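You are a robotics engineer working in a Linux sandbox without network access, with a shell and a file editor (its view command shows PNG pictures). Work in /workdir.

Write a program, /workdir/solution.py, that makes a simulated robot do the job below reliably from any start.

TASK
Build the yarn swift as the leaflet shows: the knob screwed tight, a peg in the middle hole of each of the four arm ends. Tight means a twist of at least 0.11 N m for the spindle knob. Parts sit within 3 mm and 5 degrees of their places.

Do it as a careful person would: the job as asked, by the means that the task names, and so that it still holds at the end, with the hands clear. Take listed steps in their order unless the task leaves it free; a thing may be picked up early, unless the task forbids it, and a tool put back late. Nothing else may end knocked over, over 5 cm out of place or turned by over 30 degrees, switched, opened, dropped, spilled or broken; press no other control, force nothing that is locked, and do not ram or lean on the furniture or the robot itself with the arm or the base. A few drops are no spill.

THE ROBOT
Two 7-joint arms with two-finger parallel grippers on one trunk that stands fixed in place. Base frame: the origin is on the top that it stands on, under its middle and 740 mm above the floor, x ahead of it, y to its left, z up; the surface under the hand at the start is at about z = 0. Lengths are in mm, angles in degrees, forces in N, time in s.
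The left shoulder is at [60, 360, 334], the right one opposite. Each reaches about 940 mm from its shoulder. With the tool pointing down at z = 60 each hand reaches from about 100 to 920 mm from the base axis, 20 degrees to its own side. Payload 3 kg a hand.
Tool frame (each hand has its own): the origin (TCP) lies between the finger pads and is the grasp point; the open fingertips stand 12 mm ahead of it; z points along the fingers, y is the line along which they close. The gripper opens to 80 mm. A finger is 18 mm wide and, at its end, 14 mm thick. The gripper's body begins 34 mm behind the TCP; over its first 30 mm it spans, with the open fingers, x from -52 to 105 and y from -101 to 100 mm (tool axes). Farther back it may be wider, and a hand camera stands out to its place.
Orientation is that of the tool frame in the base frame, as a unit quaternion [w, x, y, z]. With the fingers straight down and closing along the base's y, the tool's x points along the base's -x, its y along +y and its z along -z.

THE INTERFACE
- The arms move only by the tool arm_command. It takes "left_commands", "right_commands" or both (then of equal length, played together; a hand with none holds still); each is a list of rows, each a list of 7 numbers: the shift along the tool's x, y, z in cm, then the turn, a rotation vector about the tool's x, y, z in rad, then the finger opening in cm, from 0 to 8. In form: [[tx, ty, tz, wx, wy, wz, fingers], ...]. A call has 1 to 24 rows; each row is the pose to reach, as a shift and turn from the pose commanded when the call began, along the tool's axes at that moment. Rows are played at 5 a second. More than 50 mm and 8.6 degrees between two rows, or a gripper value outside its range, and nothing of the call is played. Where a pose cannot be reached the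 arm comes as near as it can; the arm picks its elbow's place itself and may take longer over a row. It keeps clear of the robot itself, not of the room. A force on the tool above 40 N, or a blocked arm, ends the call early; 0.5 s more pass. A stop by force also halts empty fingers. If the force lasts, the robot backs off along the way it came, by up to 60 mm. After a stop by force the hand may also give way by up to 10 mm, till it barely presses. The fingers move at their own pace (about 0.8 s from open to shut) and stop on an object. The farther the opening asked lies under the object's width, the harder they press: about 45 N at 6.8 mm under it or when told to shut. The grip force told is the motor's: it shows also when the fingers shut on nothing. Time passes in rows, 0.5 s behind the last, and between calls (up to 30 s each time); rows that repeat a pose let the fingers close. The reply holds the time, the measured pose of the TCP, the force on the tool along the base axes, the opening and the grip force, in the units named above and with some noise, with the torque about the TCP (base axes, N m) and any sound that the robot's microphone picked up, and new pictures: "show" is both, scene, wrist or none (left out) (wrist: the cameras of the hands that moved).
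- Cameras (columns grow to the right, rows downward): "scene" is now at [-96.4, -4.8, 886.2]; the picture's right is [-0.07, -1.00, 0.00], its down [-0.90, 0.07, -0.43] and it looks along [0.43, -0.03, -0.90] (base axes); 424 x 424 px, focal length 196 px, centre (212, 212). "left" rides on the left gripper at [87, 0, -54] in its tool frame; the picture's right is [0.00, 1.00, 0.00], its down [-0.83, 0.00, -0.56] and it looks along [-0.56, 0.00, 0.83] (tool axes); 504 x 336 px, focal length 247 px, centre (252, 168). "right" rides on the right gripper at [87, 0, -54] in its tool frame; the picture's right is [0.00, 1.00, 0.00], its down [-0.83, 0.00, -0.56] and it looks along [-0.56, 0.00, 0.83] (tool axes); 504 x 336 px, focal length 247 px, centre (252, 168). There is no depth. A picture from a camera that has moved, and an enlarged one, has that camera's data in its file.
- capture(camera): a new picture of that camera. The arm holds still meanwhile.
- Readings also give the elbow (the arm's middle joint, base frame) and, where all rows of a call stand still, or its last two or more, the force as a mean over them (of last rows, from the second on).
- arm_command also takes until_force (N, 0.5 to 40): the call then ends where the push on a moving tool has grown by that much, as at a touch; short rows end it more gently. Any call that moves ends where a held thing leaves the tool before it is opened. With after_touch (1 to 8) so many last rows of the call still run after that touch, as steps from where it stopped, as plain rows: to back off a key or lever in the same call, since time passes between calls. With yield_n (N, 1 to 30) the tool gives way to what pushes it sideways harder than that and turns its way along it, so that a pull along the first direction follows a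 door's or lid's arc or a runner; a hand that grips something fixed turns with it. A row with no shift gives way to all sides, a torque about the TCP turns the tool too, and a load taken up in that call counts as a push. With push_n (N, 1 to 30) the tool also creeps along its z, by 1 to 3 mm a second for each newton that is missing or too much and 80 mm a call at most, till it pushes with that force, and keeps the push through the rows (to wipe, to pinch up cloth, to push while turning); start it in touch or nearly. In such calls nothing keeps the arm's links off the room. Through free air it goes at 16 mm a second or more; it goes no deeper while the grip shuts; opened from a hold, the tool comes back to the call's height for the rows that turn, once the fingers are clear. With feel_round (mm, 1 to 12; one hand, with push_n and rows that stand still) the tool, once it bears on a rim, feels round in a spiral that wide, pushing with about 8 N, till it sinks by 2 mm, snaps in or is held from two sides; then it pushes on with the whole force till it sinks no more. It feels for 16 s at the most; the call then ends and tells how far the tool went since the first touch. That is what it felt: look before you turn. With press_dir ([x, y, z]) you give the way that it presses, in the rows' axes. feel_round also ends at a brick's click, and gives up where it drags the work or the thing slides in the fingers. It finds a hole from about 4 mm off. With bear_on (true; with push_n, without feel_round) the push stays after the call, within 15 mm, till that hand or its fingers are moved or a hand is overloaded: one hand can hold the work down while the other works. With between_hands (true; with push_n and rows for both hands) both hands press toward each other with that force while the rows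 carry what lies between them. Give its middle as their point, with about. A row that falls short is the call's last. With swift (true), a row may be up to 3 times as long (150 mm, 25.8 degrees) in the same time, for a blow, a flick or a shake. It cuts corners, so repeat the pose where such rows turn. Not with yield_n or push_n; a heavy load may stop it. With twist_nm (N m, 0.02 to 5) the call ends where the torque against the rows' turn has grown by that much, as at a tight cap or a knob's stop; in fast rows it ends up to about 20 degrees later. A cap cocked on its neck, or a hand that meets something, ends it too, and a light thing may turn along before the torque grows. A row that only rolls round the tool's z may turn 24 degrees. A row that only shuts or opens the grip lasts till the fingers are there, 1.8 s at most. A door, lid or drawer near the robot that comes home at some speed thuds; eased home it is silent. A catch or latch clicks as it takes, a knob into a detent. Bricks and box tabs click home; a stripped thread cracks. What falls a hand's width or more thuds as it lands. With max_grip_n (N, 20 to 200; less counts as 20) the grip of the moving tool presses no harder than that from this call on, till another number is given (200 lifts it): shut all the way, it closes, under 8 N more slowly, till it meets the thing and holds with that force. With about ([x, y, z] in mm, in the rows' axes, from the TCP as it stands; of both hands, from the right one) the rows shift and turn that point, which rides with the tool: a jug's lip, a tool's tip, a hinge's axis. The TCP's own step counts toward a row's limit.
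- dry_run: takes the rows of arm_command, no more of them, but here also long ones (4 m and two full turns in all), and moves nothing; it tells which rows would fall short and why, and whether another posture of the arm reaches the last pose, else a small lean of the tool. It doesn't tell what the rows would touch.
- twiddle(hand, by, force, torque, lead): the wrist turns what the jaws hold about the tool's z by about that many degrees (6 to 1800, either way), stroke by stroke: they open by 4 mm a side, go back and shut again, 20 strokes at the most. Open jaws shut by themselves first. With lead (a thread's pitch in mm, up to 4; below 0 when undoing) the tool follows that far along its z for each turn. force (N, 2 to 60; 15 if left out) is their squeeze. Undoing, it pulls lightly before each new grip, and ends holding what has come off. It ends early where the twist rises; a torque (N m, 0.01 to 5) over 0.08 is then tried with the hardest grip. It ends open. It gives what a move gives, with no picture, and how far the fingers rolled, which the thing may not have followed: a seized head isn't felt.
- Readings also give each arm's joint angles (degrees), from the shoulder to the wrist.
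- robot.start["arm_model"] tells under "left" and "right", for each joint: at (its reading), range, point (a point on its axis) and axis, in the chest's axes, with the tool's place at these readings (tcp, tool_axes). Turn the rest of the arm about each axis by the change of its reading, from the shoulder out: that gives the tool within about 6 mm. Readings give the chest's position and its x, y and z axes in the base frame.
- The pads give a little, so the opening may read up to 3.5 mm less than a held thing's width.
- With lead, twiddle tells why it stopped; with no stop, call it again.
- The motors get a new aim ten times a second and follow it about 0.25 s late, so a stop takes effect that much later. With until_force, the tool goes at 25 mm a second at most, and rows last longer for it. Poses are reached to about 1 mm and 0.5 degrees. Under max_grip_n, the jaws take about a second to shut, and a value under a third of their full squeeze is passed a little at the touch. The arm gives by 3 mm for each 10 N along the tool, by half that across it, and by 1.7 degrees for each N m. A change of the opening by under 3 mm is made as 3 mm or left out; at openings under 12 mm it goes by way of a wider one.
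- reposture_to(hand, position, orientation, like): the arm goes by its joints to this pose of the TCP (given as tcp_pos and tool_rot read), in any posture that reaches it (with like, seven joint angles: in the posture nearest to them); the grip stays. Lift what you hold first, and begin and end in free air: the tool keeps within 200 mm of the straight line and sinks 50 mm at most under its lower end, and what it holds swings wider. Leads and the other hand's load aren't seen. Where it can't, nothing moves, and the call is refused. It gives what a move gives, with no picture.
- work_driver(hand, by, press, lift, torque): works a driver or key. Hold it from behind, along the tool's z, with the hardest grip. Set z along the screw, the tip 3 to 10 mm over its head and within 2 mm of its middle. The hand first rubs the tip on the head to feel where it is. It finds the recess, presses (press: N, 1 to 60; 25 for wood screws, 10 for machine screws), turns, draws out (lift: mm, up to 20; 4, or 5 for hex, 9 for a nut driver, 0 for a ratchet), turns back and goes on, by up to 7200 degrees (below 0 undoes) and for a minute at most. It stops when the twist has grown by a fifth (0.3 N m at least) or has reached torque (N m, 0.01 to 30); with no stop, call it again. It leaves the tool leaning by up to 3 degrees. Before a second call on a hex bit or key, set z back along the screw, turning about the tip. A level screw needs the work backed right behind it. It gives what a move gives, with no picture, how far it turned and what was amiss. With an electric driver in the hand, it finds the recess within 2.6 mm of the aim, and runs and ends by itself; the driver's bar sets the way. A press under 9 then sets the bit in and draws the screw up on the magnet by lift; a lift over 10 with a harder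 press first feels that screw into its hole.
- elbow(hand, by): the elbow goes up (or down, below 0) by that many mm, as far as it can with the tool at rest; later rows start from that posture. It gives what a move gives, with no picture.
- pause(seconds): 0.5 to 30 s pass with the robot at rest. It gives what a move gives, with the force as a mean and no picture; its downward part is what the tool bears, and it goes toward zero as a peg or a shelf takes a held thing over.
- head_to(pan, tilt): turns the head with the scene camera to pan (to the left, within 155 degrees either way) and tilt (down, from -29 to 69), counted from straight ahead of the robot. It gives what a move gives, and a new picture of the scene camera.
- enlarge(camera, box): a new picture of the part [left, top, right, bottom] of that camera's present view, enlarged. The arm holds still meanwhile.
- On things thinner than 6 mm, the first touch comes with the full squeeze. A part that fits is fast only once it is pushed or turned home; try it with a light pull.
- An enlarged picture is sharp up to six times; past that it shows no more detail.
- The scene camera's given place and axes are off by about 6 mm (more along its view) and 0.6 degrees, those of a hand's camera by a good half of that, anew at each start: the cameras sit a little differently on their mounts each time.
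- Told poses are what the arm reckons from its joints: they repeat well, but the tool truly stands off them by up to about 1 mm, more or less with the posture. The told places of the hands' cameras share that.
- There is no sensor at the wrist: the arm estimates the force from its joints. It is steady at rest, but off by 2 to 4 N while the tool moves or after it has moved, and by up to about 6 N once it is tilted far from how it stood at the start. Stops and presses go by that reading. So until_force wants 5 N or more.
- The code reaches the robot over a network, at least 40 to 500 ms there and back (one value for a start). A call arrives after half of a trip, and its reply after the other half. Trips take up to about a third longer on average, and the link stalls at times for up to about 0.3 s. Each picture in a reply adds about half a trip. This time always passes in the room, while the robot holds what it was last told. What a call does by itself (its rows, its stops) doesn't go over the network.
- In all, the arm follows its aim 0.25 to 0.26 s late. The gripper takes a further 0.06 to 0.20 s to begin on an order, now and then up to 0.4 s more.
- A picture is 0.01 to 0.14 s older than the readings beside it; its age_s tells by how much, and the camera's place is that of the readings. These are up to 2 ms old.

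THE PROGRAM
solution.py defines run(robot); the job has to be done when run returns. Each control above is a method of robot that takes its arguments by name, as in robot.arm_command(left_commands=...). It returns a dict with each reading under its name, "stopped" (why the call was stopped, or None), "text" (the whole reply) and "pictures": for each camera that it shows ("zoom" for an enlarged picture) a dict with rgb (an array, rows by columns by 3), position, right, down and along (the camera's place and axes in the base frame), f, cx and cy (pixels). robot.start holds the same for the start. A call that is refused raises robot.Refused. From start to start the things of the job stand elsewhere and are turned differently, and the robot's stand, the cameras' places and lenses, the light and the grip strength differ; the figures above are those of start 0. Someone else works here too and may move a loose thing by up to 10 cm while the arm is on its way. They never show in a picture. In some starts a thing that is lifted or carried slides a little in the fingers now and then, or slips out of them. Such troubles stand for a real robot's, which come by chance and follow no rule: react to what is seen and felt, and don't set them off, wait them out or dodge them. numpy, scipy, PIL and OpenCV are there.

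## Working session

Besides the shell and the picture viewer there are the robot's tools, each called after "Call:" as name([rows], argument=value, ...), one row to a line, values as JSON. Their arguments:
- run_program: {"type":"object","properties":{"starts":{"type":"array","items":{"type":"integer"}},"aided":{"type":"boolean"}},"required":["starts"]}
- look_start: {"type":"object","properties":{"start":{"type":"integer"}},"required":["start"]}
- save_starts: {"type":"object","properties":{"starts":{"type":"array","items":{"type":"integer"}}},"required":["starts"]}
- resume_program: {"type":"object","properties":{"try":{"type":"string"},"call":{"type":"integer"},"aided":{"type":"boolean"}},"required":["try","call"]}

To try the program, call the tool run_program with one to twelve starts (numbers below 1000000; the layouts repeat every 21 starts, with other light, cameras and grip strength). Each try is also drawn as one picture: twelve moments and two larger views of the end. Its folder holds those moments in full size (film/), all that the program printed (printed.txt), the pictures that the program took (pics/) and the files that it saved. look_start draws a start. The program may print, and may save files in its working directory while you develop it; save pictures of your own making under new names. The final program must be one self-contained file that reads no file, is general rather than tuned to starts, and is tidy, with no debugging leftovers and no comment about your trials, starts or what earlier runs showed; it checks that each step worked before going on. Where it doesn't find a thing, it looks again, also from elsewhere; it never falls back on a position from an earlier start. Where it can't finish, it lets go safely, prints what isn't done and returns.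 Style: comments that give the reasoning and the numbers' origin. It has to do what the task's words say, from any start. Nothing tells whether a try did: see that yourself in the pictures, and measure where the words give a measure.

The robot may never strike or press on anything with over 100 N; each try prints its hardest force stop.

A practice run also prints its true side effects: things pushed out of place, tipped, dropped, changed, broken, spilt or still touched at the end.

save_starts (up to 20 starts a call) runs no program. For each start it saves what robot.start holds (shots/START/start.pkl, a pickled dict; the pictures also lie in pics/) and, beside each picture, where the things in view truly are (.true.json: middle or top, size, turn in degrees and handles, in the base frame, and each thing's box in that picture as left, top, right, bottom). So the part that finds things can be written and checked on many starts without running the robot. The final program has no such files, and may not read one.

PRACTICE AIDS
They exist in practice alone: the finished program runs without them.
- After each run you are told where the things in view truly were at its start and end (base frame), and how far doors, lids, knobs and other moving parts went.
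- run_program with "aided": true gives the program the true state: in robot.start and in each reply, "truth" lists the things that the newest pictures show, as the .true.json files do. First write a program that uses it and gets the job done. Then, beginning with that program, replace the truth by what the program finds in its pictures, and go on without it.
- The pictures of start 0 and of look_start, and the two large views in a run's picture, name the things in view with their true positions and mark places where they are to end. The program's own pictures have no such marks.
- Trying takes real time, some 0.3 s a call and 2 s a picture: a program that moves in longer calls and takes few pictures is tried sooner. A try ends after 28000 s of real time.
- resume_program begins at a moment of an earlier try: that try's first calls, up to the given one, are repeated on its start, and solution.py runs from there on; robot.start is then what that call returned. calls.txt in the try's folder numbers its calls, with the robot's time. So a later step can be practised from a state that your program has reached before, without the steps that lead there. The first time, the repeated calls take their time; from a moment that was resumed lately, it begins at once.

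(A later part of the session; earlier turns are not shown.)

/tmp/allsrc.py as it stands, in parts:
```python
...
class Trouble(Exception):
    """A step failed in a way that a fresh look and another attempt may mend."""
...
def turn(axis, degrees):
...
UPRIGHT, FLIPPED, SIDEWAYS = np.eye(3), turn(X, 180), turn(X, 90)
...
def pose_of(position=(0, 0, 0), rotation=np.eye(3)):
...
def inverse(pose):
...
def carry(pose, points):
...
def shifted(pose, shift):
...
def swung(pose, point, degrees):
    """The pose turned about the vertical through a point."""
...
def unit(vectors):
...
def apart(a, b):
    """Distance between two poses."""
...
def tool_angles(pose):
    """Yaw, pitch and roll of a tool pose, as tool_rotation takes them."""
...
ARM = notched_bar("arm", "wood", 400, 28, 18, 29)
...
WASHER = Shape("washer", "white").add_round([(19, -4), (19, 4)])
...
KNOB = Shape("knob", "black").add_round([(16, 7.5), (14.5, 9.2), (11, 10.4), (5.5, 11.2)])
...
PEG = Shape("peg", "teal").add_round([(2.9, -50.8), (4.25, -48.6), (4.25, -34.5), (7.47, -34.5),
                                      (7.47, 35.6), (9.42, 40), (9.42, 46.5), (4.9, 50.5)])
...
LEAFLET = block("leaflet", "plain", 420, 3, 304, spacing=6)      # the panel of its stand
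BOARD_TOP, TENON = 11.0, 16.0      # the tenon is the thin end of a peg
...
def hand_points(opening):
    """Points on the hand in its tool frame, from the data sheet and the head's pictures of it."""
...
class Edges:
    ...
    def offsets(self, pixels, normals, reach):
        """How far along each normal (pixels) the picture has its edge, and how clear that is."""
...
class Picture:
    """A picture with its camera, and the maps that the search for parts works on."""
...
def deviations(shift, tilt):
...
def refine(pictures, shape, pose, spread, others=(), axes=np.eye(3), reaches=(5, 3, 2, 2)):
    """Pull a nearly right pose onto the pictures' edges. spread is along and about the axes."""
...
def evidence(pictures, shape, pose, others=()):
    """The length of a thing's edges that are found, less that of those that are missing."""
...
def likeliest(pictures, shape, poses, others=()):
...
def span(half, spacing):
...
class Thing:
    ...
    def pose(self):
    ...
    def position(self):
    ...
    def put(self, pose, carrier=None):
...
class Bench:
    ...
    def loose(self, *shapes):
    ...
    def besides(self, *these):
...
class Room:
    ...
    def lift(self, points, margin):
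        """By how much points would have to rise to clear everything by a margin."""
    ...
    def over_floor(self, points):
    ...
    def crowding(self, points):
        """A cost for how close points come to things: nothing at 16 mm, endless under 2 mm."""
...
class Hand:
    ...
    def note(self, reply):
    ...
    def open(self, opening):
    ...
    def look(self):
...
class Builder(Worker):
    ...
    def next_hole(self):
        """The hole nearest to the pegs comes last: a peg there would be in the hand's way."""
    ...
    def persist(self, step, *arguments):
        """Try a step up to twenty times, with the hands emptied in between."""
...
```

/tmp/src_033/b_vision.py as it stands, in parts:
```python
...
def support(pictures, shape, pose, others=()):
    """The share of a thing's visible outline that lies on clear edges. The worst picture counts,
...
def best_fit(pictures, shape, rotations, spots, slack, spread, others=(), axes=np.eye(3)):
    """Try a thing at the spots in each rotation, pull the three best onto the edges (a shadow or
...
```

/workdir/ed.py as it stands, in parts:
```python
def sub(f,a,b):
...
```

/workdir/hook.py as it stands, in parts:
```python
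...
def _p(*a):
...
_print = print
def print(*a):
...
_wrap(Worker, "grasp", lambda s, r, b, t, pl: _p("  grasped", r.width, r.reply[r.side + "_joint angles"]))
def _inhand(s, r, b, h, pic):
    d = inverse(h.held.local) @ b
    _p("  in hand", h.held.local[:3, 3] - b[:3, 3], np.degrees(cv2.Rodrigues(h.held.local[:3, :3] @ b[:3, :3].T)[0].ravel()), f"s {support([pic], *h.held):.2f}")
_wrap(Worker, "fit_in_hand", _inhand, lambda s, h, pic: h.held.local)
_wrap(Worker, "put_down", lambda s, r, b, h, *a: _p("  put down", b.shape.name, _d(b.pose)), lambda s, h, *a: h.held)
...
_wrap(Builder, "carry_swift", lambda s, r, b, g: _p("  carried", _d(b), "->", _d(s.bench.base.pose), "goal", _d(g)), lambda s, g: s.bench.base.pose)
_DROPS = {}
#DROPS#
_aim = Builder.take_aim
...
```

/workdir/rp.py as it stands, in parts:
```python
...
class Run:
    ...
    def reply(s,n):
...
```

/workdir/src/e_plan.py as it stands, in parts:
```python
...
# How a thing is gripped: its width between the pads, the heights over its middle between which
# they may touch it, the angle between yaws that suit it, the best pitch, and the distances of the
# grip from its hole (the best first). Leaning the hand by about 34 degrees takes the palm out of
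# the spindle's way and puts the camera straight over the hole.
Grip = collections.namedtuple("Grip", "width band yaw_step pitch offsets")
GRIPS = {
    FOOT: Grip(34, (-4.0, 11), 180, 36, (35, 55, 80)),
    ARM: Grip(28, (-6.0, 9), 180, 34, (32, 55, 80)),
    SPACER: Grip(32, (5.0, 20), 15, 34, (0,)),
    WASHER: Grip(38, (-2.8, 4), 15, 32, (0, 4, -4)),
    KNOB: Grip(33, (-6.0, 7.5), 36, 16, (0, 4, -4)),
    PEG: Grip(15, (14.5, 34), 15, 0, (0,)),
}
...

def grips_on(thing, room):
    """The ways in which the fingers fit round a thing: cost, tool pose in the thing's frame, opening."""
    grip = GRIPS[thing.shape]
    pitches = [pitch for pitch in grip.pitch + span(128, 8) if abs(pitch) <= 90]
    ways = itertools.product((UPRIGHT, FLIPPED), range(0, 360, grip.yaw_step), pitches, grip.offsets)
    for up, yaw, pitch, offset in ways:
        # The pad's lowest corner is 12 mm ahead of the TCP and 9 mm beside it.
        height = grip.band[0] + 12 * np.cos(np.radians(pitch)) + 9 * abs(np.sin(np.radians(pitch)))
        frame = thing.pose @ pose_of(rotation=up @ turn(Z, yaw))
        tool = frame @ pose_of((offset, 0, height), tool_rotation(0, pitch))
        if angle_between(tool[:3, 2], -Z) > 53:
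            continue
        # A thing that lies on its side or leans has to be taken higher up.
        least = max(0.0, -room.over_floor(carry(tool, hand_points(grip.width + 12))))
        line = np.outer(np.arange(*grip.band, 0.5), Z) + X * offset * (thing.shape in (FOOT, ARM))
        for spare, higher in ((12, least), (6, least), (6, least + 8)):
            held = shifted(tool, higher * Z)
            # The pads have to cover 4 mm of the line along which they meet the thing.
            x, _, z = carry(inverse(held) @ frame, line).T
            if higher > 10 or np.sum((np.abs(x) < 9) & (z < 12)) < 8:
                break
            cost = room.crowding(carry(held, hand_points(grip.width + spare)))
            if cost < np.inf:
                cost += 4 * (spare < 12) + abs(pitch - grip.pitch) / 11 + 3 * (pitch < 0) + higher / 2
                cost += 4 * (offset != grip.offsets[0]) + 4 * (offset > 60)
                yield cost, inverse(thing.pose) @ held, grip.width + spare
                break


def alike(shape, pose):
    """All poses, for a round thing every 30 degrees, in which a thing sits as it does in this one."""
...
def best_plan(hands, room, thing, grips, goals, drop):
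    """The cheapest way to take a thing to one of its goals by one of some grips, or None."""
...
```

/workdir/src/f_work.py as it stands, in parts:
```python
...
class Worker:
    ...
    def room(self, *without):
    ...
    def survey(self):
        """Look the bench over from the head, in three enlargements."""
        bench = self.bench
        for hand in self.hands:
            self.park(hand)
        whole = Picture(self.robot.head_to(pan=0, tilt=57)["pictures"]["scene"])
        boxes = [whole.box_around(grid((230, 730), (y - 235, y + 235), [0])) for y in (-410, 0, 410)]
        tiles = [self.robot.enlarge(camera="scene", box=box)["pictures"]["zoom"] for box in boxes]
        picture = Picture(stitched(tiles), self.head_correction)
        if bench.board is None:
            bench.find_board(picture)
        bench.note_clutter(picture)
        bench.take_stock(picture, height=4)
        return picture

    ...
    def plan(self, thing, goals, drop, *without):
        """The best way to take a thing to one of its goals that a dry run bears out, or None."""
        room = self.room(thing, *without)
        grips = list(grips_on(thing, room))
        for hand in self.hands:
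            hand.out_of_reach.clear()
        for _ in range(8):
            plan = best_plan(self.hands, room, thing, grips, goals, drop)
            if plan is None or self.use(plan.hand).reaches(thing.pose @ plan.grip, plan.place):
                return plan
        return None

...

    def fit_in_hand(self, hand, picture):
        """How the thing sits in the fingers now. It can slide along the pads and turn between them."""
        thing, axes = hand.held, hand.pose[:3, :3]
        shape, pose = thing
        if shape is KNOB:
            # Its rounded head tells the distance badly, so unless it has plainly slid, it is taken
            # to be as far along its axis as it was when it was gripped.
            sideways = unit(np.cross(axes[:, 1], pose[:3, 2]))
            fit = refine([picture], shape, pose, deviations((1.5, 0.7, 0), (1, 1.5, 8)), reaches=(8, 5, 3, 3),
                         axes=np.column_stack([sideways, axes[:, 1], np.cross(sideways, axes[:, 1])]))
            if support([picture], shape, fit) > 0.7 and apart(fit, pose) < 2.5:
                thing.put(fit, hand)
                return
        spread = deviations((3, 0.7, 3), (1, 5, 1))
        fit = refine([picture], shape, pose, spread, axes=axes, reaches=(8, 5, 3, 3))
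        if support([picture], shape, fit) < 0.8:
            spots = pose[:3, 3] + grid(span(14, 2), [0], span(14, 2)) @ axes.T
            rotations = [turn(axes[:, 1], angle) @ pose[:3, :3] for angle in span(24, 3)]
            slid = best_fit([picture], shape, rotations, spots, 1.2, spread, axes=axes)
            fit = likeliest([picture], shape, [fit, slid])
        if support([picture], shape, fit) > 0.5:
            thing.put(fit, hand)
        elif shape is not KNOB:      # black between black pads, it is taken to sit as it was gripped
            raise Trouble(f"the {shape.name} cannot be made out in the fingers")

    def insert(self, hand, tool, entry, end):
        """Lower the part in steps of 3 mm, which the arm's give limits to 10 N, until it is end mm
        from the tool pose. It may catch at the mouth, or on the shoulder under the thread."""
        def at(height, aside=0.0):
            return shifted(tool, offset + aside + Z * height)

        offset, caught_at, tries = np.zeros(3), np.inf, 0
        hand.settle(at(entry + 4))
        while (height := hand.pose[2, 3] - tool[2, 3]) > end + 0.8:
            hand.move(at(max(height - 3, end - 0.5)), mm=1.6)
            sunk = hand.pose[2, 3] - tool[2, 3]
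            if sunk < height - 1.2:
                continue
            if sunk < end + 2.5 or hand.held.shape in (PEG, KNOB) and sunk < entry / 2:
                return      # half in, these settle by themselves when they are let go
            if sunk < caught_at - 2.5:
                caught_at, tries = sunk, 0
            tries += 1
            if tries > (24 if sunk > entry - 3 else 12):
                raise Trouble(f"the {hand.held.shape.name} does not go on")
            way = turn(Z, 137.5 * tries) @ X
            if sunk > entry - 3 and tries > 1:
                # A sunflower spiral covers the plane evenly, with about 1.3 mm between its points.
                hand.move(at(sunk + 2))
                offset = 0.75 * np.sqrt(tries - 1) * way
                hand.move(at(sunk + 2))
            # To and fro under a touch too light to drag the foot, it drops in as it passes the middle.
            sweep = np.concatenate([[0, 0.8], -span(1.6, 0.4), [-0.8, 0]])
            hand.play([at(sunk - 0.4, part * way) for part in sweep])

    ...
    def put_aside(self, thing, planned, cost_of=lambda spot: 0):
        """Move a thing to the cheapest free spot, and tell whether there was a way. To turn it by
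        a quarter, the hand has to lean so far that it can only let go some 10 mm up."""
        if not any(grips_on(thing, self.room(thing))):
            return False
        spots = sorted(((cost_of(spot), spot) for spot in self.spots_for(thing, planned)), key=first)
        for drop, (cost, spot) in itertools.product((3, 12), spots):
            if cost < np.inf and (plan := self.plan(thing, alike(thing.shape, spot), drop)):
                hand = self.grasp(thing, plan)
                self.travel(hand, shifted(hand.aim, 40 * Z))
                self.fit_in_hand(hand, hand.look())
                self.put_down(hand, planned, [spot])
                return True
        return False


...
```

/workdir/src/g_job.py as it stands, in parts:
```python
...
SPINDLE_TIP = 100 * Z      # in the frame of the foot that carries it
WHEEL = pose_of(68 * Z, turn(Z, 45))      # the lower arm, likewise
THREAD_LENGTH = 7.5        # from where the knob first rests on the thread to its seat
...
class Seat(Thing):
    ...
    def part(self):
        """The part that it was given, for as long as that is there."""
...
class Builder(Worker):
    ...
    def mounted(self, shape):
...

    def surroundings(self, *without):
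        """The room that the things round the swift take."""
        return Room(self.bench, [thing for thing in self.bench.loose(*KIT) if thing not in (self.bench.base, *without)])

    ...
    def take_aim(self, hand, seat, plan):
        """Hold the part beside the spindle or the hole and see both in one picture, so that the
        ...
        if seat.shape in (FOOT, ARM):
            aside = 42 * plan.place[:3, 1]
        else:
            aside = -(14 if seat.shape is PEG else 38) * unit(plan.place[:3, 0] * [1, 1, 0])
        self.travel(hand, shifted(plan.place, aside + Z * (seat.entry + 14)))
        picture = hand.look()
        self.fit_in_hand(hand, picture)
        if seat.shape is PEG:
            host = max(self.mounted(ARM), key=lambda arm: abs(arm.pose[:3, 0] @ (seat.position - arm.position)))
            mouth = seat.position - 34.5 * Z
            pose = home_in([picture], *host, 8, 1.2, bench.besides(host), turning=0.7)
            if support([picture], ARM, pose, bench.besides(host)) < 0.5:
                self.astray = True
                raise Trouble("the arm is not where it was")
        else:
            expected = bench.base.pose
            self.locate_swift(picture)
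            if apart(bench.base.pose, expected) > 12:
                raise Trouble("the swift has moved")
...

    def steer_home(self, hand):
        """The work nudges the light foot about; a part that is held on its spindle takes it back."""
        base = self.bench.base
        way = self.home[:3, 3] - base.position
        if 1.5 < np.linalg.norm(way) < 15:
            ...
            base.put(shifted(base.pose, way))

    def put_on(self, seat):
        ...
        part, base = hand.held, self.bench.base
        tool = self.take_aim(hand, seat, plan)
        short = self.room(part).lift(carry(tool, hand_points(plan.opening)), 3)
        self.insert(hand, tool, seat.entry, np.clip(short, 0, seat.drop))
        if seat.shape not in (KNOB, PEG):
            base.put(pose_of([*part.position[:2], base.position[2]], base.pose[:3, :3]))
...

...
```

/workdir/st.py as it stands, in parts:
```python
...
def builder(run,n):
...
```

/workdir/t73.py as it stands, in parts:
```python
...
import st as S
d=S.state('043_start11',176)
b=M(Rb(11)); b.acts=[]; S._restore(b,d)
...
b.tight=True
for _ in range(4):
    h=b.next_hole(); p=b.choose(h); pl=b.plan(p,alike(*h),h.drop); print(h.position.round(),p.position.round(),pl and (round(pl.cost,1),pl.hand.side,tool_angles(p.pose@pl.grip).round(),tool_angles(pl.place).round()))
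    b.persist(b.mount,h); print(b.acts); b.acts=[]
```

View /tmp/a.png

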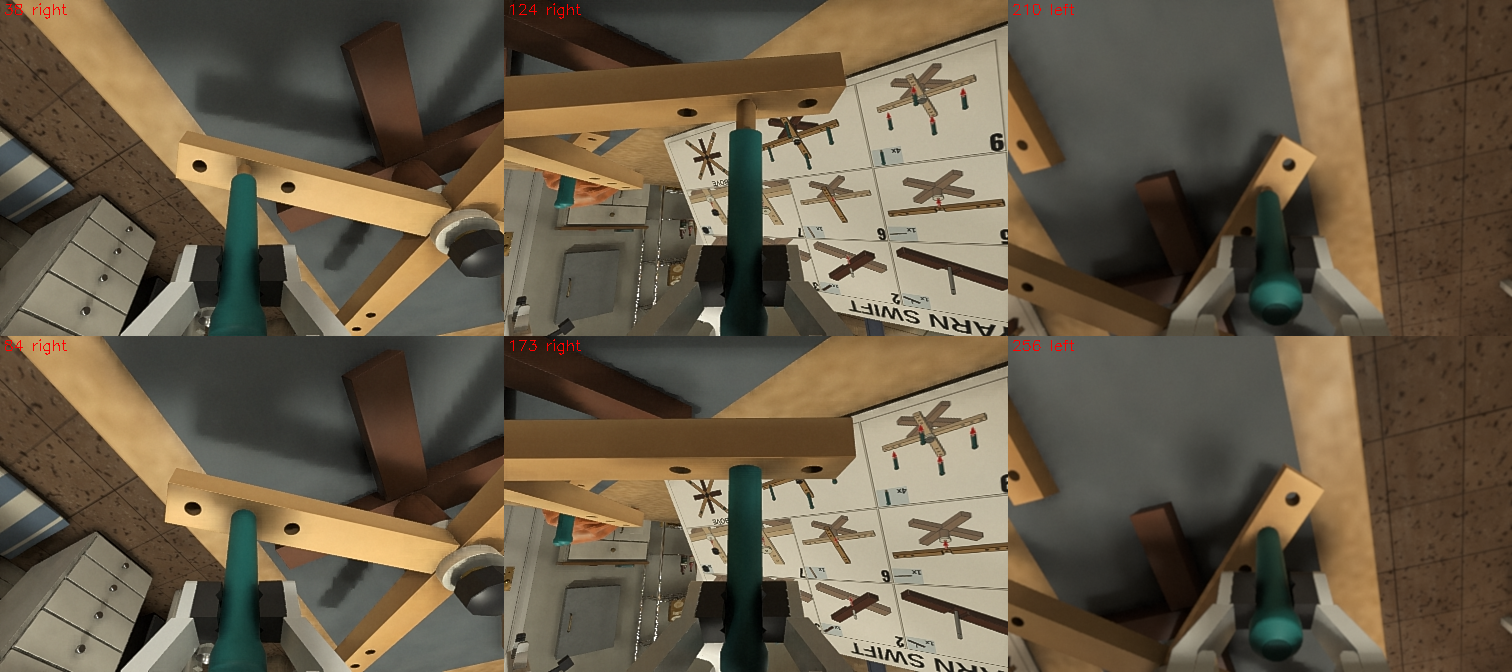

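```bash
cd /workdir && cp -r src src_045 && python3 - <<'P'
from ed import *
# a stalled peg has missed
sub('src/f_work.py','''            if sunk < end + 2.5 or hand.held.shape in (PEG, KNOB) and sunk < entry / 2:
                return      # half in, these settle by themselves when they are let go
''','''            if sunk < end + 2.5 or hand.held.shape is KNOB and sunk < entry / 2:
                return      # half on, the knob settles by itself when it is let go
            if hand.held.shape is PEG:
                sunk = max(sunk, entry)      # it is still at the mouth: the arm's end gives by 10 mm
''')
# a look before letting go
sub('src/g_job.py','''            host = max(self.mounted(ARM), key=lambda arm: abs(arm.pose[:3, 0] @ (seat.position - arm.position)))
            mouth = seat.position - 34.5 * Z
''','''            host, mouth = self.arm_with(seat), seat.position - 34.5 * Z
''')
sub('src/g_job.py','''    def surroundings(self, *without):''','''    def arm_with(self, hole):
        return max(self.mounted(ARM), key=lambda arm: abs(arm.pose[:3, 0] @ (hole.position - arm.position)))

    def surroundings(self, *without):''')
sub('src/g_job.py','''    def steer_home(self, hand):''','''    def is_in(self, hand, hole, goal):
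        """Whether a peg that is still held has gone into its hole. One that misses may meet no force
        to speak of: it presses the arm's end down, or turns in the fingers."""
        picture, arm = hand.look(), self.arm_with(hole)
        self.fit_in_hand(hand, picture)
        level, others = shifted(arm.pose, goal[:3, 3] - hole.position), self.bench.besides(arm)
        hinge = unit(np.cross(Z, hole.position - arm.position))
        dips = [pose_of(level[:3, 3], turn(hinge, angle) @ level[:3, :3]) for angle in range(7)]
        fits = [refine([picture], ARM, pose, deviations((1, 1, 0.5), 0.4), others) for pose in dips]
        seated = likeliest([picture], ARM, fits, others) @ inverse(level) @ goal
        off = carry(inverse(seated) @ hand.held.pose, PEG_TIP) - PEG_TIP
        return np.hypot(*off[:2]) < 6 and off[2] < TENON / 2

    def steer_home(self, hand):''')
sub('src/g_job.py','''        tool = self.take_aim(hand, seat, plan)
        short = self.room(part).lift(carry(tool, hand_points(plan.opening)), 3)
        self.insert(hand, tool, seat.entry, np.clip(short, 0, seat.drop))
''','''        for _ in range(4):
            tool = self.take_aim(hand, seat, plan)
            short = self.room(part).lift(carry(tool, hand_points(plan.opening)), 3)
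            self.insert(hand, tool, seat.entry, np.clip(short, 0, seat.drop))
            if seat.shape is not PEG or self.is_in(hand, seat, tool @ part.local):
                break
        else:
            raise Trouble("the peg does not go into its hole")
''')
sub('src/g_job.py','''WHEEL = pose_of(68''','''PEG_TIP = -50.8 * Z
WHEEL = pose_of(68''')
# finer grips where few fit
sub('src/e_plan.py','''def grips_on(thing, room):
    """The ways in which the fingers fit round a thing: cost, tool pose in the thing's frame, opening."""
    grip = GRIPS[thing.shape]
    pitches = [pitch for pitch in grip.pitch + span(128, 8) if abs(pitch) <= 90]
    ways = itertools.product((UPRIGHT, FLIPPED), range(0, 360, grip.yaw_step), pitches, grip.offsets)
''','''def grips_on(thing, room):
    """The ways in which the fingers fit round a thing: cost, tool pose in the thing's frame, opening.
    In a tight corner the hand may fit only within a few degrees, so finer steps are tried there."""
    yaw_step, count = GRIPS[thing.shape].yaw_step, 0
    for count, way in enumerate(sampled_grips(thing, room, yaw_step or 15, 8), 1):
        yield way
    if count < 12:
        yield from sampled_grips(thing, room, yaw_step or 4, 4)


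def sampled_grips(thing, room, yaw_step, pitch_step):
    grip = GRIPS[thing.shape]
    pitches = [pitch for pitch in grip.pitch + span(128, pitch_step) if abs(pitch) <= 90]
    ways = itertools.product((UPRIGHT, FLIPPED), range(0, 360, yaw_step), pitches, grip.offsets)
''')
sub('src/e_plan.py','''        least = max(0.0, -room.over_floor(carry(tool, hand_points(grip.width + 12))))
''','''        wide, narrow = (max(0.0, -room.over_floor(carry(tool, hand_points(grip.width + spare)))) for spare in (12, 6))
''')
sub('src/e_plan.py','((12, least), (6, least), (6, least + 8))','((12, wide), (6, narrow), (6, narrow + 8))')
sub('src/e_plan.py','''(z < 12)) < 8:
                break
''','''(z < 12)) < 8:
                continue
''')
sub('src/e_plan.py','''                cost += 4 * (offset != grip.offsets[0]) + 4 * (offset > 60)
''','''                cost += 4 * (offset != grip.offsets[0]) + 4 * (offset > 60)
                cost += 20 * (thing.shape is PEG and pitch > 32)      # seen end on, it shows no lean
''')
sub('src/e_plan.py','''SPACER: Grip(32, (5.0, 20), 15,''','''SPACER: Grip(32, (5.0, 20), 0,''')
sub('src/e_plan.py','''WASHER: Grip(38, (-2.8, 4), 15,''','''WASHER: Grip(38, (-2.8, 4), 0,''')
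sub('src/e_plan.py','''PEG: Grip(15, (14.5, 34), 15,''','''PEG: Grip(15, (14.5, 34), 0,''')
sub('src/e_plan.py','''# they may touch it, the angle between yaws that suit it, the best pitch, and the distances of the
# grip from its hole (the best first). Leaning the hand by about 34 degrees takes the palm out of
# the spindle's way and puts the camera straight over the hole.''','''# they may touch it, the angle between yaws that suit it (0: any does), the best pitch, and the
# distances of the grip from its hole (the best first). Leaning the hand by about 34 degrees takes
# the palm out of the spindle's way and puts the camera straight over the hole.''')
P
grep -n "yaw_step" src/*.py | cut -c1-120
cat > t75.py <<'P'
from st import *
b=builder('043_start11',176); B=b.bench
w=min(B.loose(WASHER),key=lambda t:t.position[0]); P=w.pose; L=B.loose(LEAFLET)[0]; PL=L.pose; board=B.board
rng=np.random.default_rng(0); seat=b.stack[2]
for i in range(10):
    if i:
        w.put(pose_of(P[:3,3]+rng.normal([0.2,.3,.5],[.4,.4,.4]),turn(Y,-rng.uniform(0,2.5))@turn(X,rng.normal(0,1))@P[:3,:3]@turn(Z,rng.uniform(0,360))))
        L.put(swung(shifted(PL,rng.normal(0,[3,3,2])),PL[:3,3],rng.normal(0,.5))); B.board=shifted(board,rng.normal(0,[.7,.7,0]))
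    t=time.time(); r=b.room(w); G=list(grips_on(w,r)); t1=time.time()-t
    pl=best_plan(b.hands,r,w,G,alike(*seat),seat.drop)
    print(len(G),f'{t1:.1f}s {time.time()-t:.1f}s',pl and (round(float(pl.cost),1),pl.hand.side,pl.opening,tool_angles(w.pose@pl.grip).round(),r.crowding(carry(w.pose@pl.grip,hand_points(pl.opening)))))
P
python3 t75.py
```

```text
src/b_vision.py:386:def yaw_step(shape, rotation, slack):
src/b_vision.py:396:    step = min(yaw_step(shape, pose[:3, :3], slack), 9)
src/b_vision.py:398:                 for yaw in span(turning * min(yaw_step(shape, pose[:3, :3], within) / 2, 18), step)
src/b_vision.py:475:    yaws = steps(0, period, min(yaw_step(shape, rotation, slack), 18)) if period else [0]
src/e_plan.py:11:Grip = collections.namedtuple("Grip", "width band yaw_step pitch offsets")
src/e_plan.py:26:    yaw_step, count = GRIPS[thing.shape].yaw_step, 0
src/e_plan.py:27:    for count, way in enumerate(sampled_grips(thing, room, yaw_step or 15, 8), 1):
src/e_plan.py:30:        yield from sampled_grips(thing, room, yaw_step or 4, 4)
src/e_plan.py:33:def sampled_grips(thing, room, yaw_step, pitch_step):
src/e_plan.py:36:    ways = itertools.product((UPRIGHT, FLIPPED), range(0, 360, yaw_step), pitches, grip.offsets)
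10 3.8s 3.8s (35.9, 'left', 50, array([160.,   9.,   9.]), 9.0)
4 4.0s 4.0s (51.9, 'left', 50, array([161.,   9.,   8.]), 19.0)
7 3.9s 3.9s (44.1, 'left', 50, array([166.,  -0.,   7.]), 19.0)
6 3.9s 3.9s (35.4, 'left', 50, array([160.,  11.,   9.]), 3.0)
17 4.2s 4.2s (35.8, 'left', 50, array([161.,  10.,  10.]), 9.0)
18 4.0s 4.0s (35.9, 'left', 50, array([159.,   9.,  10.]), 9.0)
12 4.2s 4.2s (52.2, 'left', 50, array([156.,   6.,  10.]), 19.0)
22 4.0s 4.0s (30.5, 'left', 50, array([160.,  11.,  10.]), 3.0)
19 4.0s 4.0s (29.9, 'left', 50, array([160.,   9.,  10.]), 3.0)
11 3.9s 3.9s (42.8, 'left', 50, array([159.,   7.,   8.]), 9.0)
```

```bash
cd /workdir && python3 - <<'P'
from ed import *
s=open('src/e_plan.py').read()
a=s.index('def grips_on('); b=s.index('    for up, yaw, pitch, offset in ways:')
s=s[:a]+'''def grips_on(thing, room, fine=False):
    """The ways in which the fingers fit round a thing: cost, tool pose in the thing's frame, opening."""
    grip = GRIPS[thing.shape]
    yaws = range(0, 360, grip.yaw_step or (4 if fine else 15))
    pitches = [pitch for pitch in grip.pitch + span(128, 4 if fine else 8) if abs(pitch) <= 90]
    ways = itertools.product((UPRIGHT, FLIPPED), yaws, pitches, grip.offsets)
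'''+s[b:]
open('src/e_plan.py','w').write(s)
sub('src/f_work.py','''        grips = list(grips_on(thing, room))
''','''        grips = list(grips_on(thing, room))
        if len(grips) < 12:      # in a tight corner, the hand may fit only within a few degrees
            grips += grips_on(thing, room, fine=True)
''')
sub('src/f_work.py','if not any(grips_on(thing, self.room(thing))):','if not any(grips_on(thing, self.room(thing), fine=True)):')
sub('hook.py','_DROPS = {}\n','''_isin = Builder.is_in
def _isin2(s, hand, hole, goal):
    import sys
    got = {}
    def tr(frame, event, arg):
        if event == "return" and frame.f_code is _isin.__code__: got.update(frame.f_locals)
    sys.setprofile(tr)
    try: r = _isin(s, hand, hole, goal)
    finally: sys.setprofile(None)
    _p("  is_in", r, got["off"], "dip", (got["seated"][:3, 3] - goal[:3, 3]), [int(evidence([got["picture"]], ARM, f, got["others"])) for f in got["fits"]])
    return r
Builder.is_in = _isin2
_DROPS = {}
''')
P
cat > exp2.txt <<'P'
_ta=Builder.take_aim; todo=[(3,0),(0,22),(0,0), (0,3.2),(22,0),(0,0), (-3,1),(0,-22),(0,0), (2.5,2.5)]
def ta(hand,seat,plan):
    tool=_ta(b,hand,seat,plan); b.off=todo.pop(0) if todo else (0,0); return tool
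def ins(hand,tool,entry,end):
    dx,dy=b.off; n=_N[0]
    way=dx*unit(tool[:3,0]*[1,1,0])+dy*tool[:3,1]
    if max(abs(dx),abs(dy))>20: way=np.sign(dx+dy)*19*unit(np.cross(Z,tool[:3,3]-b.bench.base.position))
    Builder.insert(b,hand,shifted(tool,way),entry,end); _print("exp",b.off,"calls",_N[0]-n,_OUT[-1][:110])
def isin(hand,seat,goal):
    r=Builder.is_in(b,hand,seat,goal); _print(_OUT[-1])
    return r and (b.off==(0,0) or not todo)
b.take_aim,b.insert,b.is_in=ta,ins,isin
for _ in range(4):
    b.persist(b.square_up); b.persist(b.mount,b.next_hole()); b.persist(b.bring_home)
P
python3 mkres.py 045_start32 738 "$(cat exp2.txt)"
cat > t76.py <<'P'
from st import *
R=Run('046_start32'); b=builder('045_start32',738)
import re
ns=[38,52,69,84,124,139,155,173,210,223,238,256]
for n in ns:
    r=R.reply(n); side=list(r['pictures'])[0]; h=[h for h in b.hands if h.side==side][0]; h.note(r)
    pic=Picture(r['pictures'][side],h.correction,h.pose,h.width); h.look=lambda:pic
    hole=min(b.holes,key=lambda s:apart(s.pose,h.pose)); peg=b.bench.things[5]; h.held=peg
    pitch=np.radians(tool_angles(h.pose)[1])
    peg.put(pose_of(h.pose[:3,3]-Z*(14.5+12*np.cos(pitch)+9*abs(np.sin(pitch)))),h); b.fit_in_hand(h,pic)
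    got={}
    def tr(frame,event,arg):
        if event=='return' and frame.f_code.co_name=='is_in': got.update(frame.f_locals)
    t=time.time(); sys.setprofile(tr); ok=b.is_in(h,hole,hole.pose); sys.setprofile(None)
    print(n,ok,got['off'],got['seated'][:3,3]-hole.position,[int(evidence([pic],ARM,f,got['others'])) for f in got['fits']],round(time.time()-t,1))
P
python3 t76.py
```

```text
{}
2415 solution.py
38 False [-1.95  7.36 17.09] [  5.88   0.56 -10.96] [85, 129, 196, 269, 271, -55, -113] 0.2
52 False [ 2.37 -6.44 17.34] [  5.6   -0.01 -11.98] [57, 78, 272, 293, 298, 301, -145] 0.2
69 False [ 7.69  2.3  17.79] [  4.72  -0.55 -11.25] [84, 145, 296, 303, 305, 303, -92] 0.2
84 True [-0.01 -0.21 -1.  ] [ 2.5   1.6  -0.83] [257, 259, -47, -100, -92, -109, -110] 0.2
124 False [-7.77 -0.7  13.68] [ -0.47  -3.3  -12.3 ] [-21, -58, -64, -41, 221, 212, 201] 0.2
139 False [ 5.5  -0.92 17.  ] [ -0.56  -3.46 -13.16] [-62, -89, -74, -56, -66, 230, 210] 0.2
155 False [-1.54  5.68 16.93] [ -0.29  -3.58 -13.11] [-55, -41, -64, -59, -52, 225, 219] 0.2
173 False [-16.6    0.41   0.72] [ 1.55 -1.29 -1.79] [-20, 190, 50, -63, -140, -124, -173] 0.3
210 False [ 4.62 -6.76 20.82] [  1.96   3.74 -15.85] [-16, -20, -18, -13, 141, 162, 166] 0.2
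223 False [-3.27  6.15 15.57] [  1.04   3.96 -10.2 ] [-28, -8, 0, 228, 225, 228, 210] 0.2
238 False [-4.94 -4.46 18.43] [  1.67   3.58 -13.31] [-1, -8, 180, 209, 219, 224, 203] 0.2
256 True [ 0.22 -0.37  0.52] [-0.17  2.03 -1.06] [143, 132, 127, 124, 102, 83, 47] 0.2
```

```bash
cd /workdir && grep -n "^def best_fit" -A3 src/b_vision.py && python3 - <<'P'
from ed import *
sub('src/f_work.py','def fit_in_hand(self, hand, picture):','def fit_in_hand(self, hand, picture, others=()):')
sub('src/f_work.py','''        fit = refine([picture], shape, pose, spread, axes=axes, reaches=(8, 5, 3, 3))
        if support([picture], shape, fit) < 0.8:''','''        fit = refine([picture], shape, pose, spread, others, axes=axes, reaches=(8, 5, 3, 3))
        if support([picture], shape, fit, others) < 0.8:''')
sub('src/f_work.py','''            slid = best_fit([picture], shape, rotations, spots, 1.2, spread, axes=axes)
            fit = likeliest([picture], shape, [fit, slid])
        if support([picture], shape, fit) > 0.5:''','''            slid = best_fit([picture], shape, rotations, spots, 1.2, spread, others, axes=axes)
            fit = likeliest([picture], shape, [fit, slid], others)
        if support([picture], shape, fit, others) > 0.5:''')
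sub('src/g_job.py','''        picture, arm = hand.look(), self.arm_with(hole)
        self.fit_in_hand(hand, picture)
''','''        picture, arm = hand.look(), self.arm_with(hole)
''')
sub('src/g_job.py','''        seated = likeliest([picture], ARM, fits, others) @ inverse(level) @ goal
''','''        found = likeliest([picture], ARM, fits, others)
        self.fit_in_hand(hand, picture, [(ARM, found)])
        seated = found @ inverse(level) @ goal
''')
sub('hook.py','def _inhand(s, r, b, h, pic):','def _inhand(s, r, b, h, pic, o=()):')
sub('hook.py','support([pic], *h.held)','support([pic], *h.held, o)')
sub('hook.py','lambda s, h, pic: h.held.local','lambda s, h, *a: h.held.local')
P
sed -i 's/b.fit_in_hand(h,pic)$/b.fit_in_hand(h,pic,[tuple(b.arm_with(hole))])/' t76.py; python3 t76.py | cut -c1-60; python3 mkres.py 045_start32 738 "$(cat exp2.txt)"
```

```text
403:def best_fit(pictures, shape, rotations, spots, slack, spread, others=(), axes=np.eye(3)):
404-    """Try a thing at the spots in each rotation, pull the three best onto the edges (a shadow or
405-    a second edge may match nearly as well as the thing itself) and take the likeliest."""
406-    found = []
38 False [-1.95  7.34 17.06] [  5.88   0.56 -10.96] [85, 129
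52 False [ 2.37 -6.49 17.23] [  5.6   -0.01 -11.98] [57, 78,
69 False [ 7.7   2.23 17.6 ] [  4.73  -0.55 -11.26] [84, 145
84 True [-0.14  0.31  0.77] [ 2.19  1.6  -0.49] [257, 257, -
124 False [-6.64 -0.84 13.62] [ -0.48  -3.3  -12.3 ] [-21, -
139 False [ 4.41 -0.7  14.86] [ -0.51  -3.46 -13.13] [-52, -
155 False [-2.22  6.07 12.59] [ -0.31  -3.58 -13.13] [-57, -
173 True [-3.73 -1.14  0.34] [ 1.46 -1.31 -1.86] [-22, 197, 
210 False [ 4.61 -6.7  20.73] [  1.96   3.74 -15.85] [-16, -
223 False [-3.26  6.15 15.6 ] [  1.04   3.96 -10.2 ] [-28, -
238 False [-4.93 -4.48 18.36] [  1.67   3.58 -13.31] [7, -10
256 True [ 1.65 -2.49  0.66] [-0.17  2.03 -1.06] [143, 132, 
{}
2416 solution.py
```

Call:
resume_program(try="045_start32", call=738)

```text
start 32: the program ran to its end; ended at 3186 s after 1224 calls; force stops 0; side effects: none; picture: runs/047_start32/film.png
truly, at the start (base frame, mm): cross foot middle [410.0, -315.0, 22.0], turned 90.0 degrees; swift spacer middle [515.0, -230.0, 31.0], turned 90.0 degrees; swift arm middle [565.0, -313.0, 20.0], turned 89.0 degrees; nylon washer middle [515.0, -310.0, 15.0], turned 90.0 degrees; swift arm middle [620.0, 216.0, 20.0], turned 90.0 degrees; nylon washer middle [358.0, 169.0, 12.0], turned 159.0 degrees; yarn peg middle [415.0, 170.0, 66.0], turned 90.0 degrees; yarn peg middle [415.0, 228.0, 66.0], turned 90.0 degrees; yarn peg middle [415.0, 286.0, 66.0], turned 90.0 degrees; yarn peg middle [415.0, 344.0, 66.0], turned 90.0 degrees; spindle knob middle [515.0, 280.0, 22.0], turned 90.0 degrees; swift foot with spindle middle [515.0, -20.0, 67.0], turned 90.0 degrees; grey project board middle [515.0, -20.0, 16.0], turned 90.0 degrees; orange t-shirt middle [339.0, 569.0, 31.0], its own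 corners (two of the hem, then the upper outer ends) [[327.0, 601.0, 9.0], [320.0, 575.0, 1.0], [252.0, 511.0, 1.0], [438.0, 596.0, 2.0]], the middle of its top edge [355.0, 525.0, 2.0], 22% lying open
truly, at the end (base frame, mm): cross foot middle [516.0, -20.0, 22.0], turned -179.0 degrees; swift spacer middle [517.0, -19.0, 53.0], turned 31.0 degrees; swift arm middle [517.0, -20.0, 90.0], turned 136.0 degrees; nylon washer middle [517.0, -20.0, 103.0], turned 152.0 degrees; swift arm middle [517.0, -20.0, 90.0], turned 46.0 degrees; yarn peg middle [409.0, -131.0, 133.0], turned 73.0 degrees; yarn peg middle [628.0, -128.0, 133.0], turned 46.0 degrees; yarn peg middle [625.0, 91.0, 133.0], turned 48.0 degrees; yarn peg middle [406.0, 88.0, 133.0], turned -69.0 degrees; spindle knob middle [517.0, -20.0, 119.0], turned 54.0 degrees; orange t-shirt middle [339.0, 569.0, 31.0], its own corners (two of the hem, then the upper outer ends) [[327.0, 601.0, 9.0], [320.0, 575.0, 1.0], [252.0, 511.0, 1.0], [438.0, 596.0, 2.0]], the middle of its top edge [355.0, 525.0, 2.0], 22% lying open
.6] caught ['15', '16', '15', '16', '16', '15', '15', '15
exp (0, 22) calls 8 [370]   inserted entry 16 end 0.0 at 0.5 off [0.2 0.4] caught [] [12.7, 28.2, 11.9, 106.6, -7.6, 45.9, -30.8]
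[371]   is_in False [-2.5 19.5  1.4] dip [ 0.2  0.1 -0.5] [-34, -34, -86, -125, -161, -170, -171]
exp (0, 0) calls 13 [389]   inserted entry 16 end 0.0 at -0.3 off [ 0.  -0.2] caught [] [11.5, 25.8, 11.9, 110.6, -7.3, 44.4, -31.
[390]   is_in True [ 0.2 -1.9 -0.3] dip [1.1 1.4 0.4] [-35, -89, -90, -111, -86, -106, -149]
exp (0, 3.2) calls 186 [620]   inserted entry 16 end 0.0 at 0.7 off [-2.8  1.9] caught ['4', '3', '4', '4', '4', '3', '4', '4', '4', 
[621]   is_in False [ 2.8 -9.2  6.6] dip [ 1.9 -5.7 -6.6] [-67, -61, -78, -36, -57, -107, -108]
[625] Once more: the arm is not where it was.
exp (22, 0) calls 9 [669]   inserted entry 16 end 0.0 at -0.5 off [-0.  0.] caught [] [21.1, 10.6, -3.5, 132.2, 30.6, 67.1, -150.1
[670]   is_in False [-1.3 20.1  0.5] dip [-0.6 -0.1 -0.9] [214, 215, -18, -84, -126, -180, -176]
exp (0, 0) calls 12 [687]   inserted entry 16 end 0.0 at 0.6 off [0.5 0.3] caught [] [20.9, 9.1, -1.6, 134.2, 31.4, 66.3, -148.9]
[688]   is_in True [-0.3  0.3  1.2] dip [ 0.3 -0.  -0.8] [207, 205, -39, -101, -140, -173, -189]
exp (-3, 1) calls 49 [776]   inserted entry 16 end 0.0 at 0.4 off [0.4 1. ] caught ['6', '5', '5', '5', '5', '5'] [3.0, 33.0, 29.5,
[777]   is_in True [-0.3  0.3  0.5] dip [ 1.8 -2.  -0.1] [92, -46, -70, -92, -88, -106, -105]
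exp (0, -22) calls 7 [789]   inserted entry 16 end 0.0 at -0.8 off [-0.4  0.7] caught [] [4.4, 36.0, 29.4, 96.3, -33.1, 64.8, -39.4
[790]   is_in False [18.3 -0.5 -0.4] dip [ 0.4 -0.2 -0.3] [65, 45, 17, -47, -69, -79, -82]
exp (0, 0) calls 11 [806]   inserted entry 16 end 0.0 at -1.0 off [0.1 0.3] caught [] [2.2, 33.1, 30.3, 101.2, -33.0, 62.8, -39.1]
[807]   is_in True [-1.9  0.7 -0.3] dip [ 0.6 -0.5 -0.6] [74, 68, 34, -74, -81, -81, -104]
[1070] Once more: the peg does not go on.
exp (2.5, 2.5) calls 95 [1168]   inserted entry 16 end 0.0 at -1.0 off [-2.9  0.8] caught ['16', '15', '16', '15', '15', '15', '15', '
[1174] Once more: the peg is not where it was.
[1178] Once more: the peg is not where it was.
[1182] Once more: the peg is not where it was.
exp (0, 0) calls 8 [1216]   inserted entry 16 end 0.0 at 0.5 off [-0.  -0.2] caught [] [12.2, 28.3, 11.2, 114.2, 29.8, 93.3, -153
[1217]   is_in True [-0.5 -0.5  0.3] dip [ 0.3  0.1 -0.6] [140, 17, -119, -145, -150, -160, -163]
[1224] Done; undone: []
calls 1224 cpu 44
```

```bash
cd /workdir && grep -v "swift \[\|confirm\|plan?" runs/047_start32/trace.txt | sed "s/\(grasped [0-9.]*\).*/\1/; s/\(caught \[[^]]*\]\).*/\1/; s/[',]//g" | tr -s ' ' | cut -c1-140 | head -90
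```

```text
[9] examine peg [414.7 228.1 65.5] yaw -0.1 tilt 0.0 moved [ 0.6 -0.4 -0. ] lost []
[14] plan right cost 1.8 open 27 pick [414.7 228.1 92. 104.9 -0. -0. ] place [ 623.9 -130.9 160. 59.7 -0. -0. ]
[26] grasped 14.9
[30] in hand [-0.6 0.7 0.2] [-0.1 0.3 0. ] s 0.99
[31] aim [3.1 2.2 0. ]
[246] Once more: the peg does not go on.
[333] inserted entry 16 end 0.0 at 0.7 off [-1.1 5.6] caught [15 16 15 16 16 15 15 15 15 15 15 16 15 15 15 15 15 15]
[334] put down peg [415.1 230.1 66.2] yaw -0.3 tilt 0.3
[343] examine peg [415.2 228.2 65.5] yaw -0.3 tilt 0.0 moved [ 0. -1.9 -0.7] lost []
[348] plan right cost 1.8 open 27 pick [415.2 228.2 92. 104.7 0. 0. ] place [ 623.9 -130.9 160. 59.7 -0. -0. ]
[357] grasped 14.9
[361] in hand [ 0.6 -0.4 -0.8] [-0.2 -0.1 0. ] s 1.00
[362] aim [10.3 11.6 0. ]
[370] inserted entry 16 end 0.0 at 0.5 off [0.2 0.4] caught []
[371] in hand [-0.3 0.4 -0.3] [ 0. -0.3 0. ] s 1.00
[371] is_in False [-2.5 19.5 1.4] dip [ 0.2 0.1 -0.5] [-34 -34 -86 -125 -161 -170 -171]
[375] in hand [ 0. -0. 0.3] [0.1 0.2 0. ] s 1.00
[376] aim [10.5 12. 0. ]
[389] inserted entry 16 end 0.0 at -0.3 off [ 0. -0.2] caught []
[390] in hand [ 0.2 -0.1 -0.4] [-0.1 -0.1 0. ] s 1.00
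[390] is_in True [ 0.2 -1.9 -0.3] dip [1.1 1.4 0.4] [-35 -89 -90 -111 -86 -106 -149]
[394] sits peg True [-0.1 0.4 0.2] tilt 0.4 q 0.94
[394] home [514.9 -20.2 22. ] yaw 90.5 tilt 0.0 -> [514.9 -20.2 22. ] yaw 90.5 tilt 0.0 of [514.6 -20. 22. ] yaw 89.7 tilt 0.0
[409] swung to 45.0
[417] examine peg [ 422.4 -321.2 19.5] yaw 91.3 tilt 90.0 moved [ 3.2 -0.7 -0.8] lost []
[419] plan right cost 12.2 open 27 pick [ 451.9 -320.5 26.6 1.3 50. 0. ] place [ 411.3 -135.6 163. 135.5 -40. 0. ]
[428] grasped 14.2
[433] in hand [ 1.1 0.1 -2.9] [-0.1 2.4 -0. ] s 1.00
[434] aim [ 1.6 -1.1 0. ]
[620] inserted entry 16 end 0.0 at 0.7 off [-2.8 1.9] caught [4 3 4 4 4 3 4 4 4 4 4 5 3 4 4 4 5 3 4 4 4 4]
[621] in hand [ 0.9 -0.1 0.1] [-0.2 -2.1 0. ] s 0.97
[621] is_in False [ 2.8 -9.2 6.6] dip [ 1.9 -5.7 -6.6] [-67 -61 -78 -36 -57 -107 -108]
[625] in hand [-0.1 0.3 -1.4] [-0.1 2.4 0. ] s 1.00
[625] Once more: the arm is not where it was.
[631] put down peg [ 419.8 -239.9 21.9] yaw 89.7 tilt 89.9
[641] examine peg [ 419.6 -240.9 19.5] yaw 90.6 tilt 90.0 moved [-0.2 -1. -2.4] lost []
[643] plan right cost 14.6 open 27 pick [ 449.1 -240.6 29.4 7.7 49.6 -9.3] place [ 428.2 -148.1 163. 147.9 -40. 0. ]
[654] grasped 13.9
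[659] in hand [0.7 1. 0. ] [ 0.2 -2.6 -0.2] s 0.95
[660] aim [ 1. 0.4 -0. ]
[669] inserted entry 16 end 0.0 at -0.5 off [-0. 0.] caught []
[670] in hand [-0. 0.1 0. ] [-0.1 0.4 0.1] s 0.98
[670] is_in False [-1.3 20.1 0.5] dip [-0.6 -0.1 -0.9] [214 215 -18 -84 -126 -180 -176]
[674] in hand [-0.2 0.2 0. ] [ 0.1 -0.3 -0.1] s 0.97
[675] aim [1.2 0. 0. ]
[687] inserted entry 16 end 0.0 at 0.6 off [0.5 0.3] caught []
[688] in hand [ 0.3 -0.5 -0.1] [-0.1 0.3 0.1] s 0.99
[688] is_in True [-0.3 0.3 1.2] dip [ 0.3 -0. -0.8] [207 205 -39 -101 -140 -173 -189]
[692] sits peg True [ 0.1 -0. -0.2] tilt 0.7 q 0.97
[692] home [516.1 -19.5 22. ] yaw 90.6 tilt 0.0 -> [516.1 -19.5 22. ] yaw 90.6 tilt 0.0 of [514.6 -20. 22. ] yaw 89.7 tilt 0.0
[704] swung to 45.0
[712] examine peg [414.6 286. 65.5] yaw -0.1 tilt 0.0 moved [-0.4 -0. -0. ] lost []
[714] plan left cost 2.8 open 27 pick [414.6 286. 94. -45.1 16. 0. ] place [620.8 94.3 162. -87.6 16. 0. ]
[722] grasped 14.9
[726] in hand [-0.5 0.9 0.3] [0.3 0.3 0.1] s 0.94
[727] aim [ 3.5 -2.2 0. ]
[776] inserted entry 16 end 0.0 at 0.4 off [0.4 1. ] caught [6 5 5 5 5 5]
[777] in hand [0.4 0.5 0.2] [-0.3 0.1 -0.1] s 0.99
[777] is_in True [-0.3 0.3 0.5] dip [ 1.8 -2. -0.1] [92 -46 -70 -92 -88 -106 -105]
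[781] in hand [-0.2 -0.3 -0.2] [-0. 0.1 -0. ] s 0.93
[782] aim [ 4.9 -4.1 0. ]
[789] inserted entry 16 end 0.0 at -0.8 off [-0.4 0.7] caught []
[790] in hand [-0.2 0.3 -0.1] [-0.1 0.1 0. ] s 0.98
[790] is_in False [18.3 -0.5 -0.4] dip [ 0.4 -0.2 -0.3] [65 45 17 -47 -69 -79 -82]
[794] in hand [ 0.3 -0.3 -0. ] [-0. -0. -0.] s 0.93
[795] aim [ 4.5 -3.9 0. ]
[806] inserted entry 16 end 0.0 at -1.0 off [0.1 0.3] caught []
[807] in hand [ 0.5 -0.1 -0.1] [0.1 0.7 0.1] s 0.99
[807] is_in True [-1.9 0.7 -0.3] dip [ 0.6 -0.5 -0.6] [74 68 34 -74 -81 -81 -104]
[811] sits peg True [ 0. -0.2 -1.5] tilt 0.8 q 0.98
[811] home [515.2 -18.7 22. ] yaw 90.2 tilt 0.0 -> [515.2 -18.7 22. ] yaw 90.2 tilt 0.0 of [514.6 -20. 22. ] yaw 89.7 tilt 0.0
[815] examine peg [414.7 344. 65.5] yaw -0.9 tilt 0.0 moved [ 0. -0.1 0. ] lost []
[817] plan left cost 2.4 open 27 pick [414.7 344. 94. -0.9 16. 0. ] place [405.8 91.1 162. -45.1 16. -0. ]
[824] grasped 14.9
[828] in hand [-0.5 -0.3 0.3] [-0.1 0.3 -0. ] s 0.88
[829] aim [-0. -1. 0.]
[1070] Once more: the peg does not go on.
[1168] inserted entry 16 end 0.0 at -1.0 off [-2.9 0.8] caught [16 15 16 15 15 15 15 15 15 15 15 15 15 15 15 15 15 14 14 14 14]
[1169] put down peg [409.1 346.9 64.5] yaw -0.9 tilt 0.4
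[1174] Once more: the peg is not where it was.
[1178] Once more: the peg is not where it was.
[1182] Once more: the peg is not where it was.
[1190] examine peg [440.1 348.4 34.3] yaw 92.1 tilt 109.0 moved [ 6. 0.4 -4.7] lost []
[1192] plan left cost 12.6 open 27 pick [466.4 349.5 27.3 3.1 45. -1.4] place [ 407.7 91.5 160.7 -165.1 -64. 0. ]
[1202] grasped 14.2
[1207] in hand [-0.3 0.8 -1.3] [-0.2 -0.4 0.6] s 0.96
[1208] aim [ 0. -3.8 0. ]
[1216] inserted entry 16 end 0.0 at 0.5 off [-0. -0.2] caught []
[1217] in hand [ 0.9 -0.3 -0. ] [-0. -0.2 0. ] s 0.98
[1217] is_in True [-0.5 -0.5 0.3] dip [ 0.3 0.1 -0.6] [140 17 -119 -145 -150 -160 -163]
```

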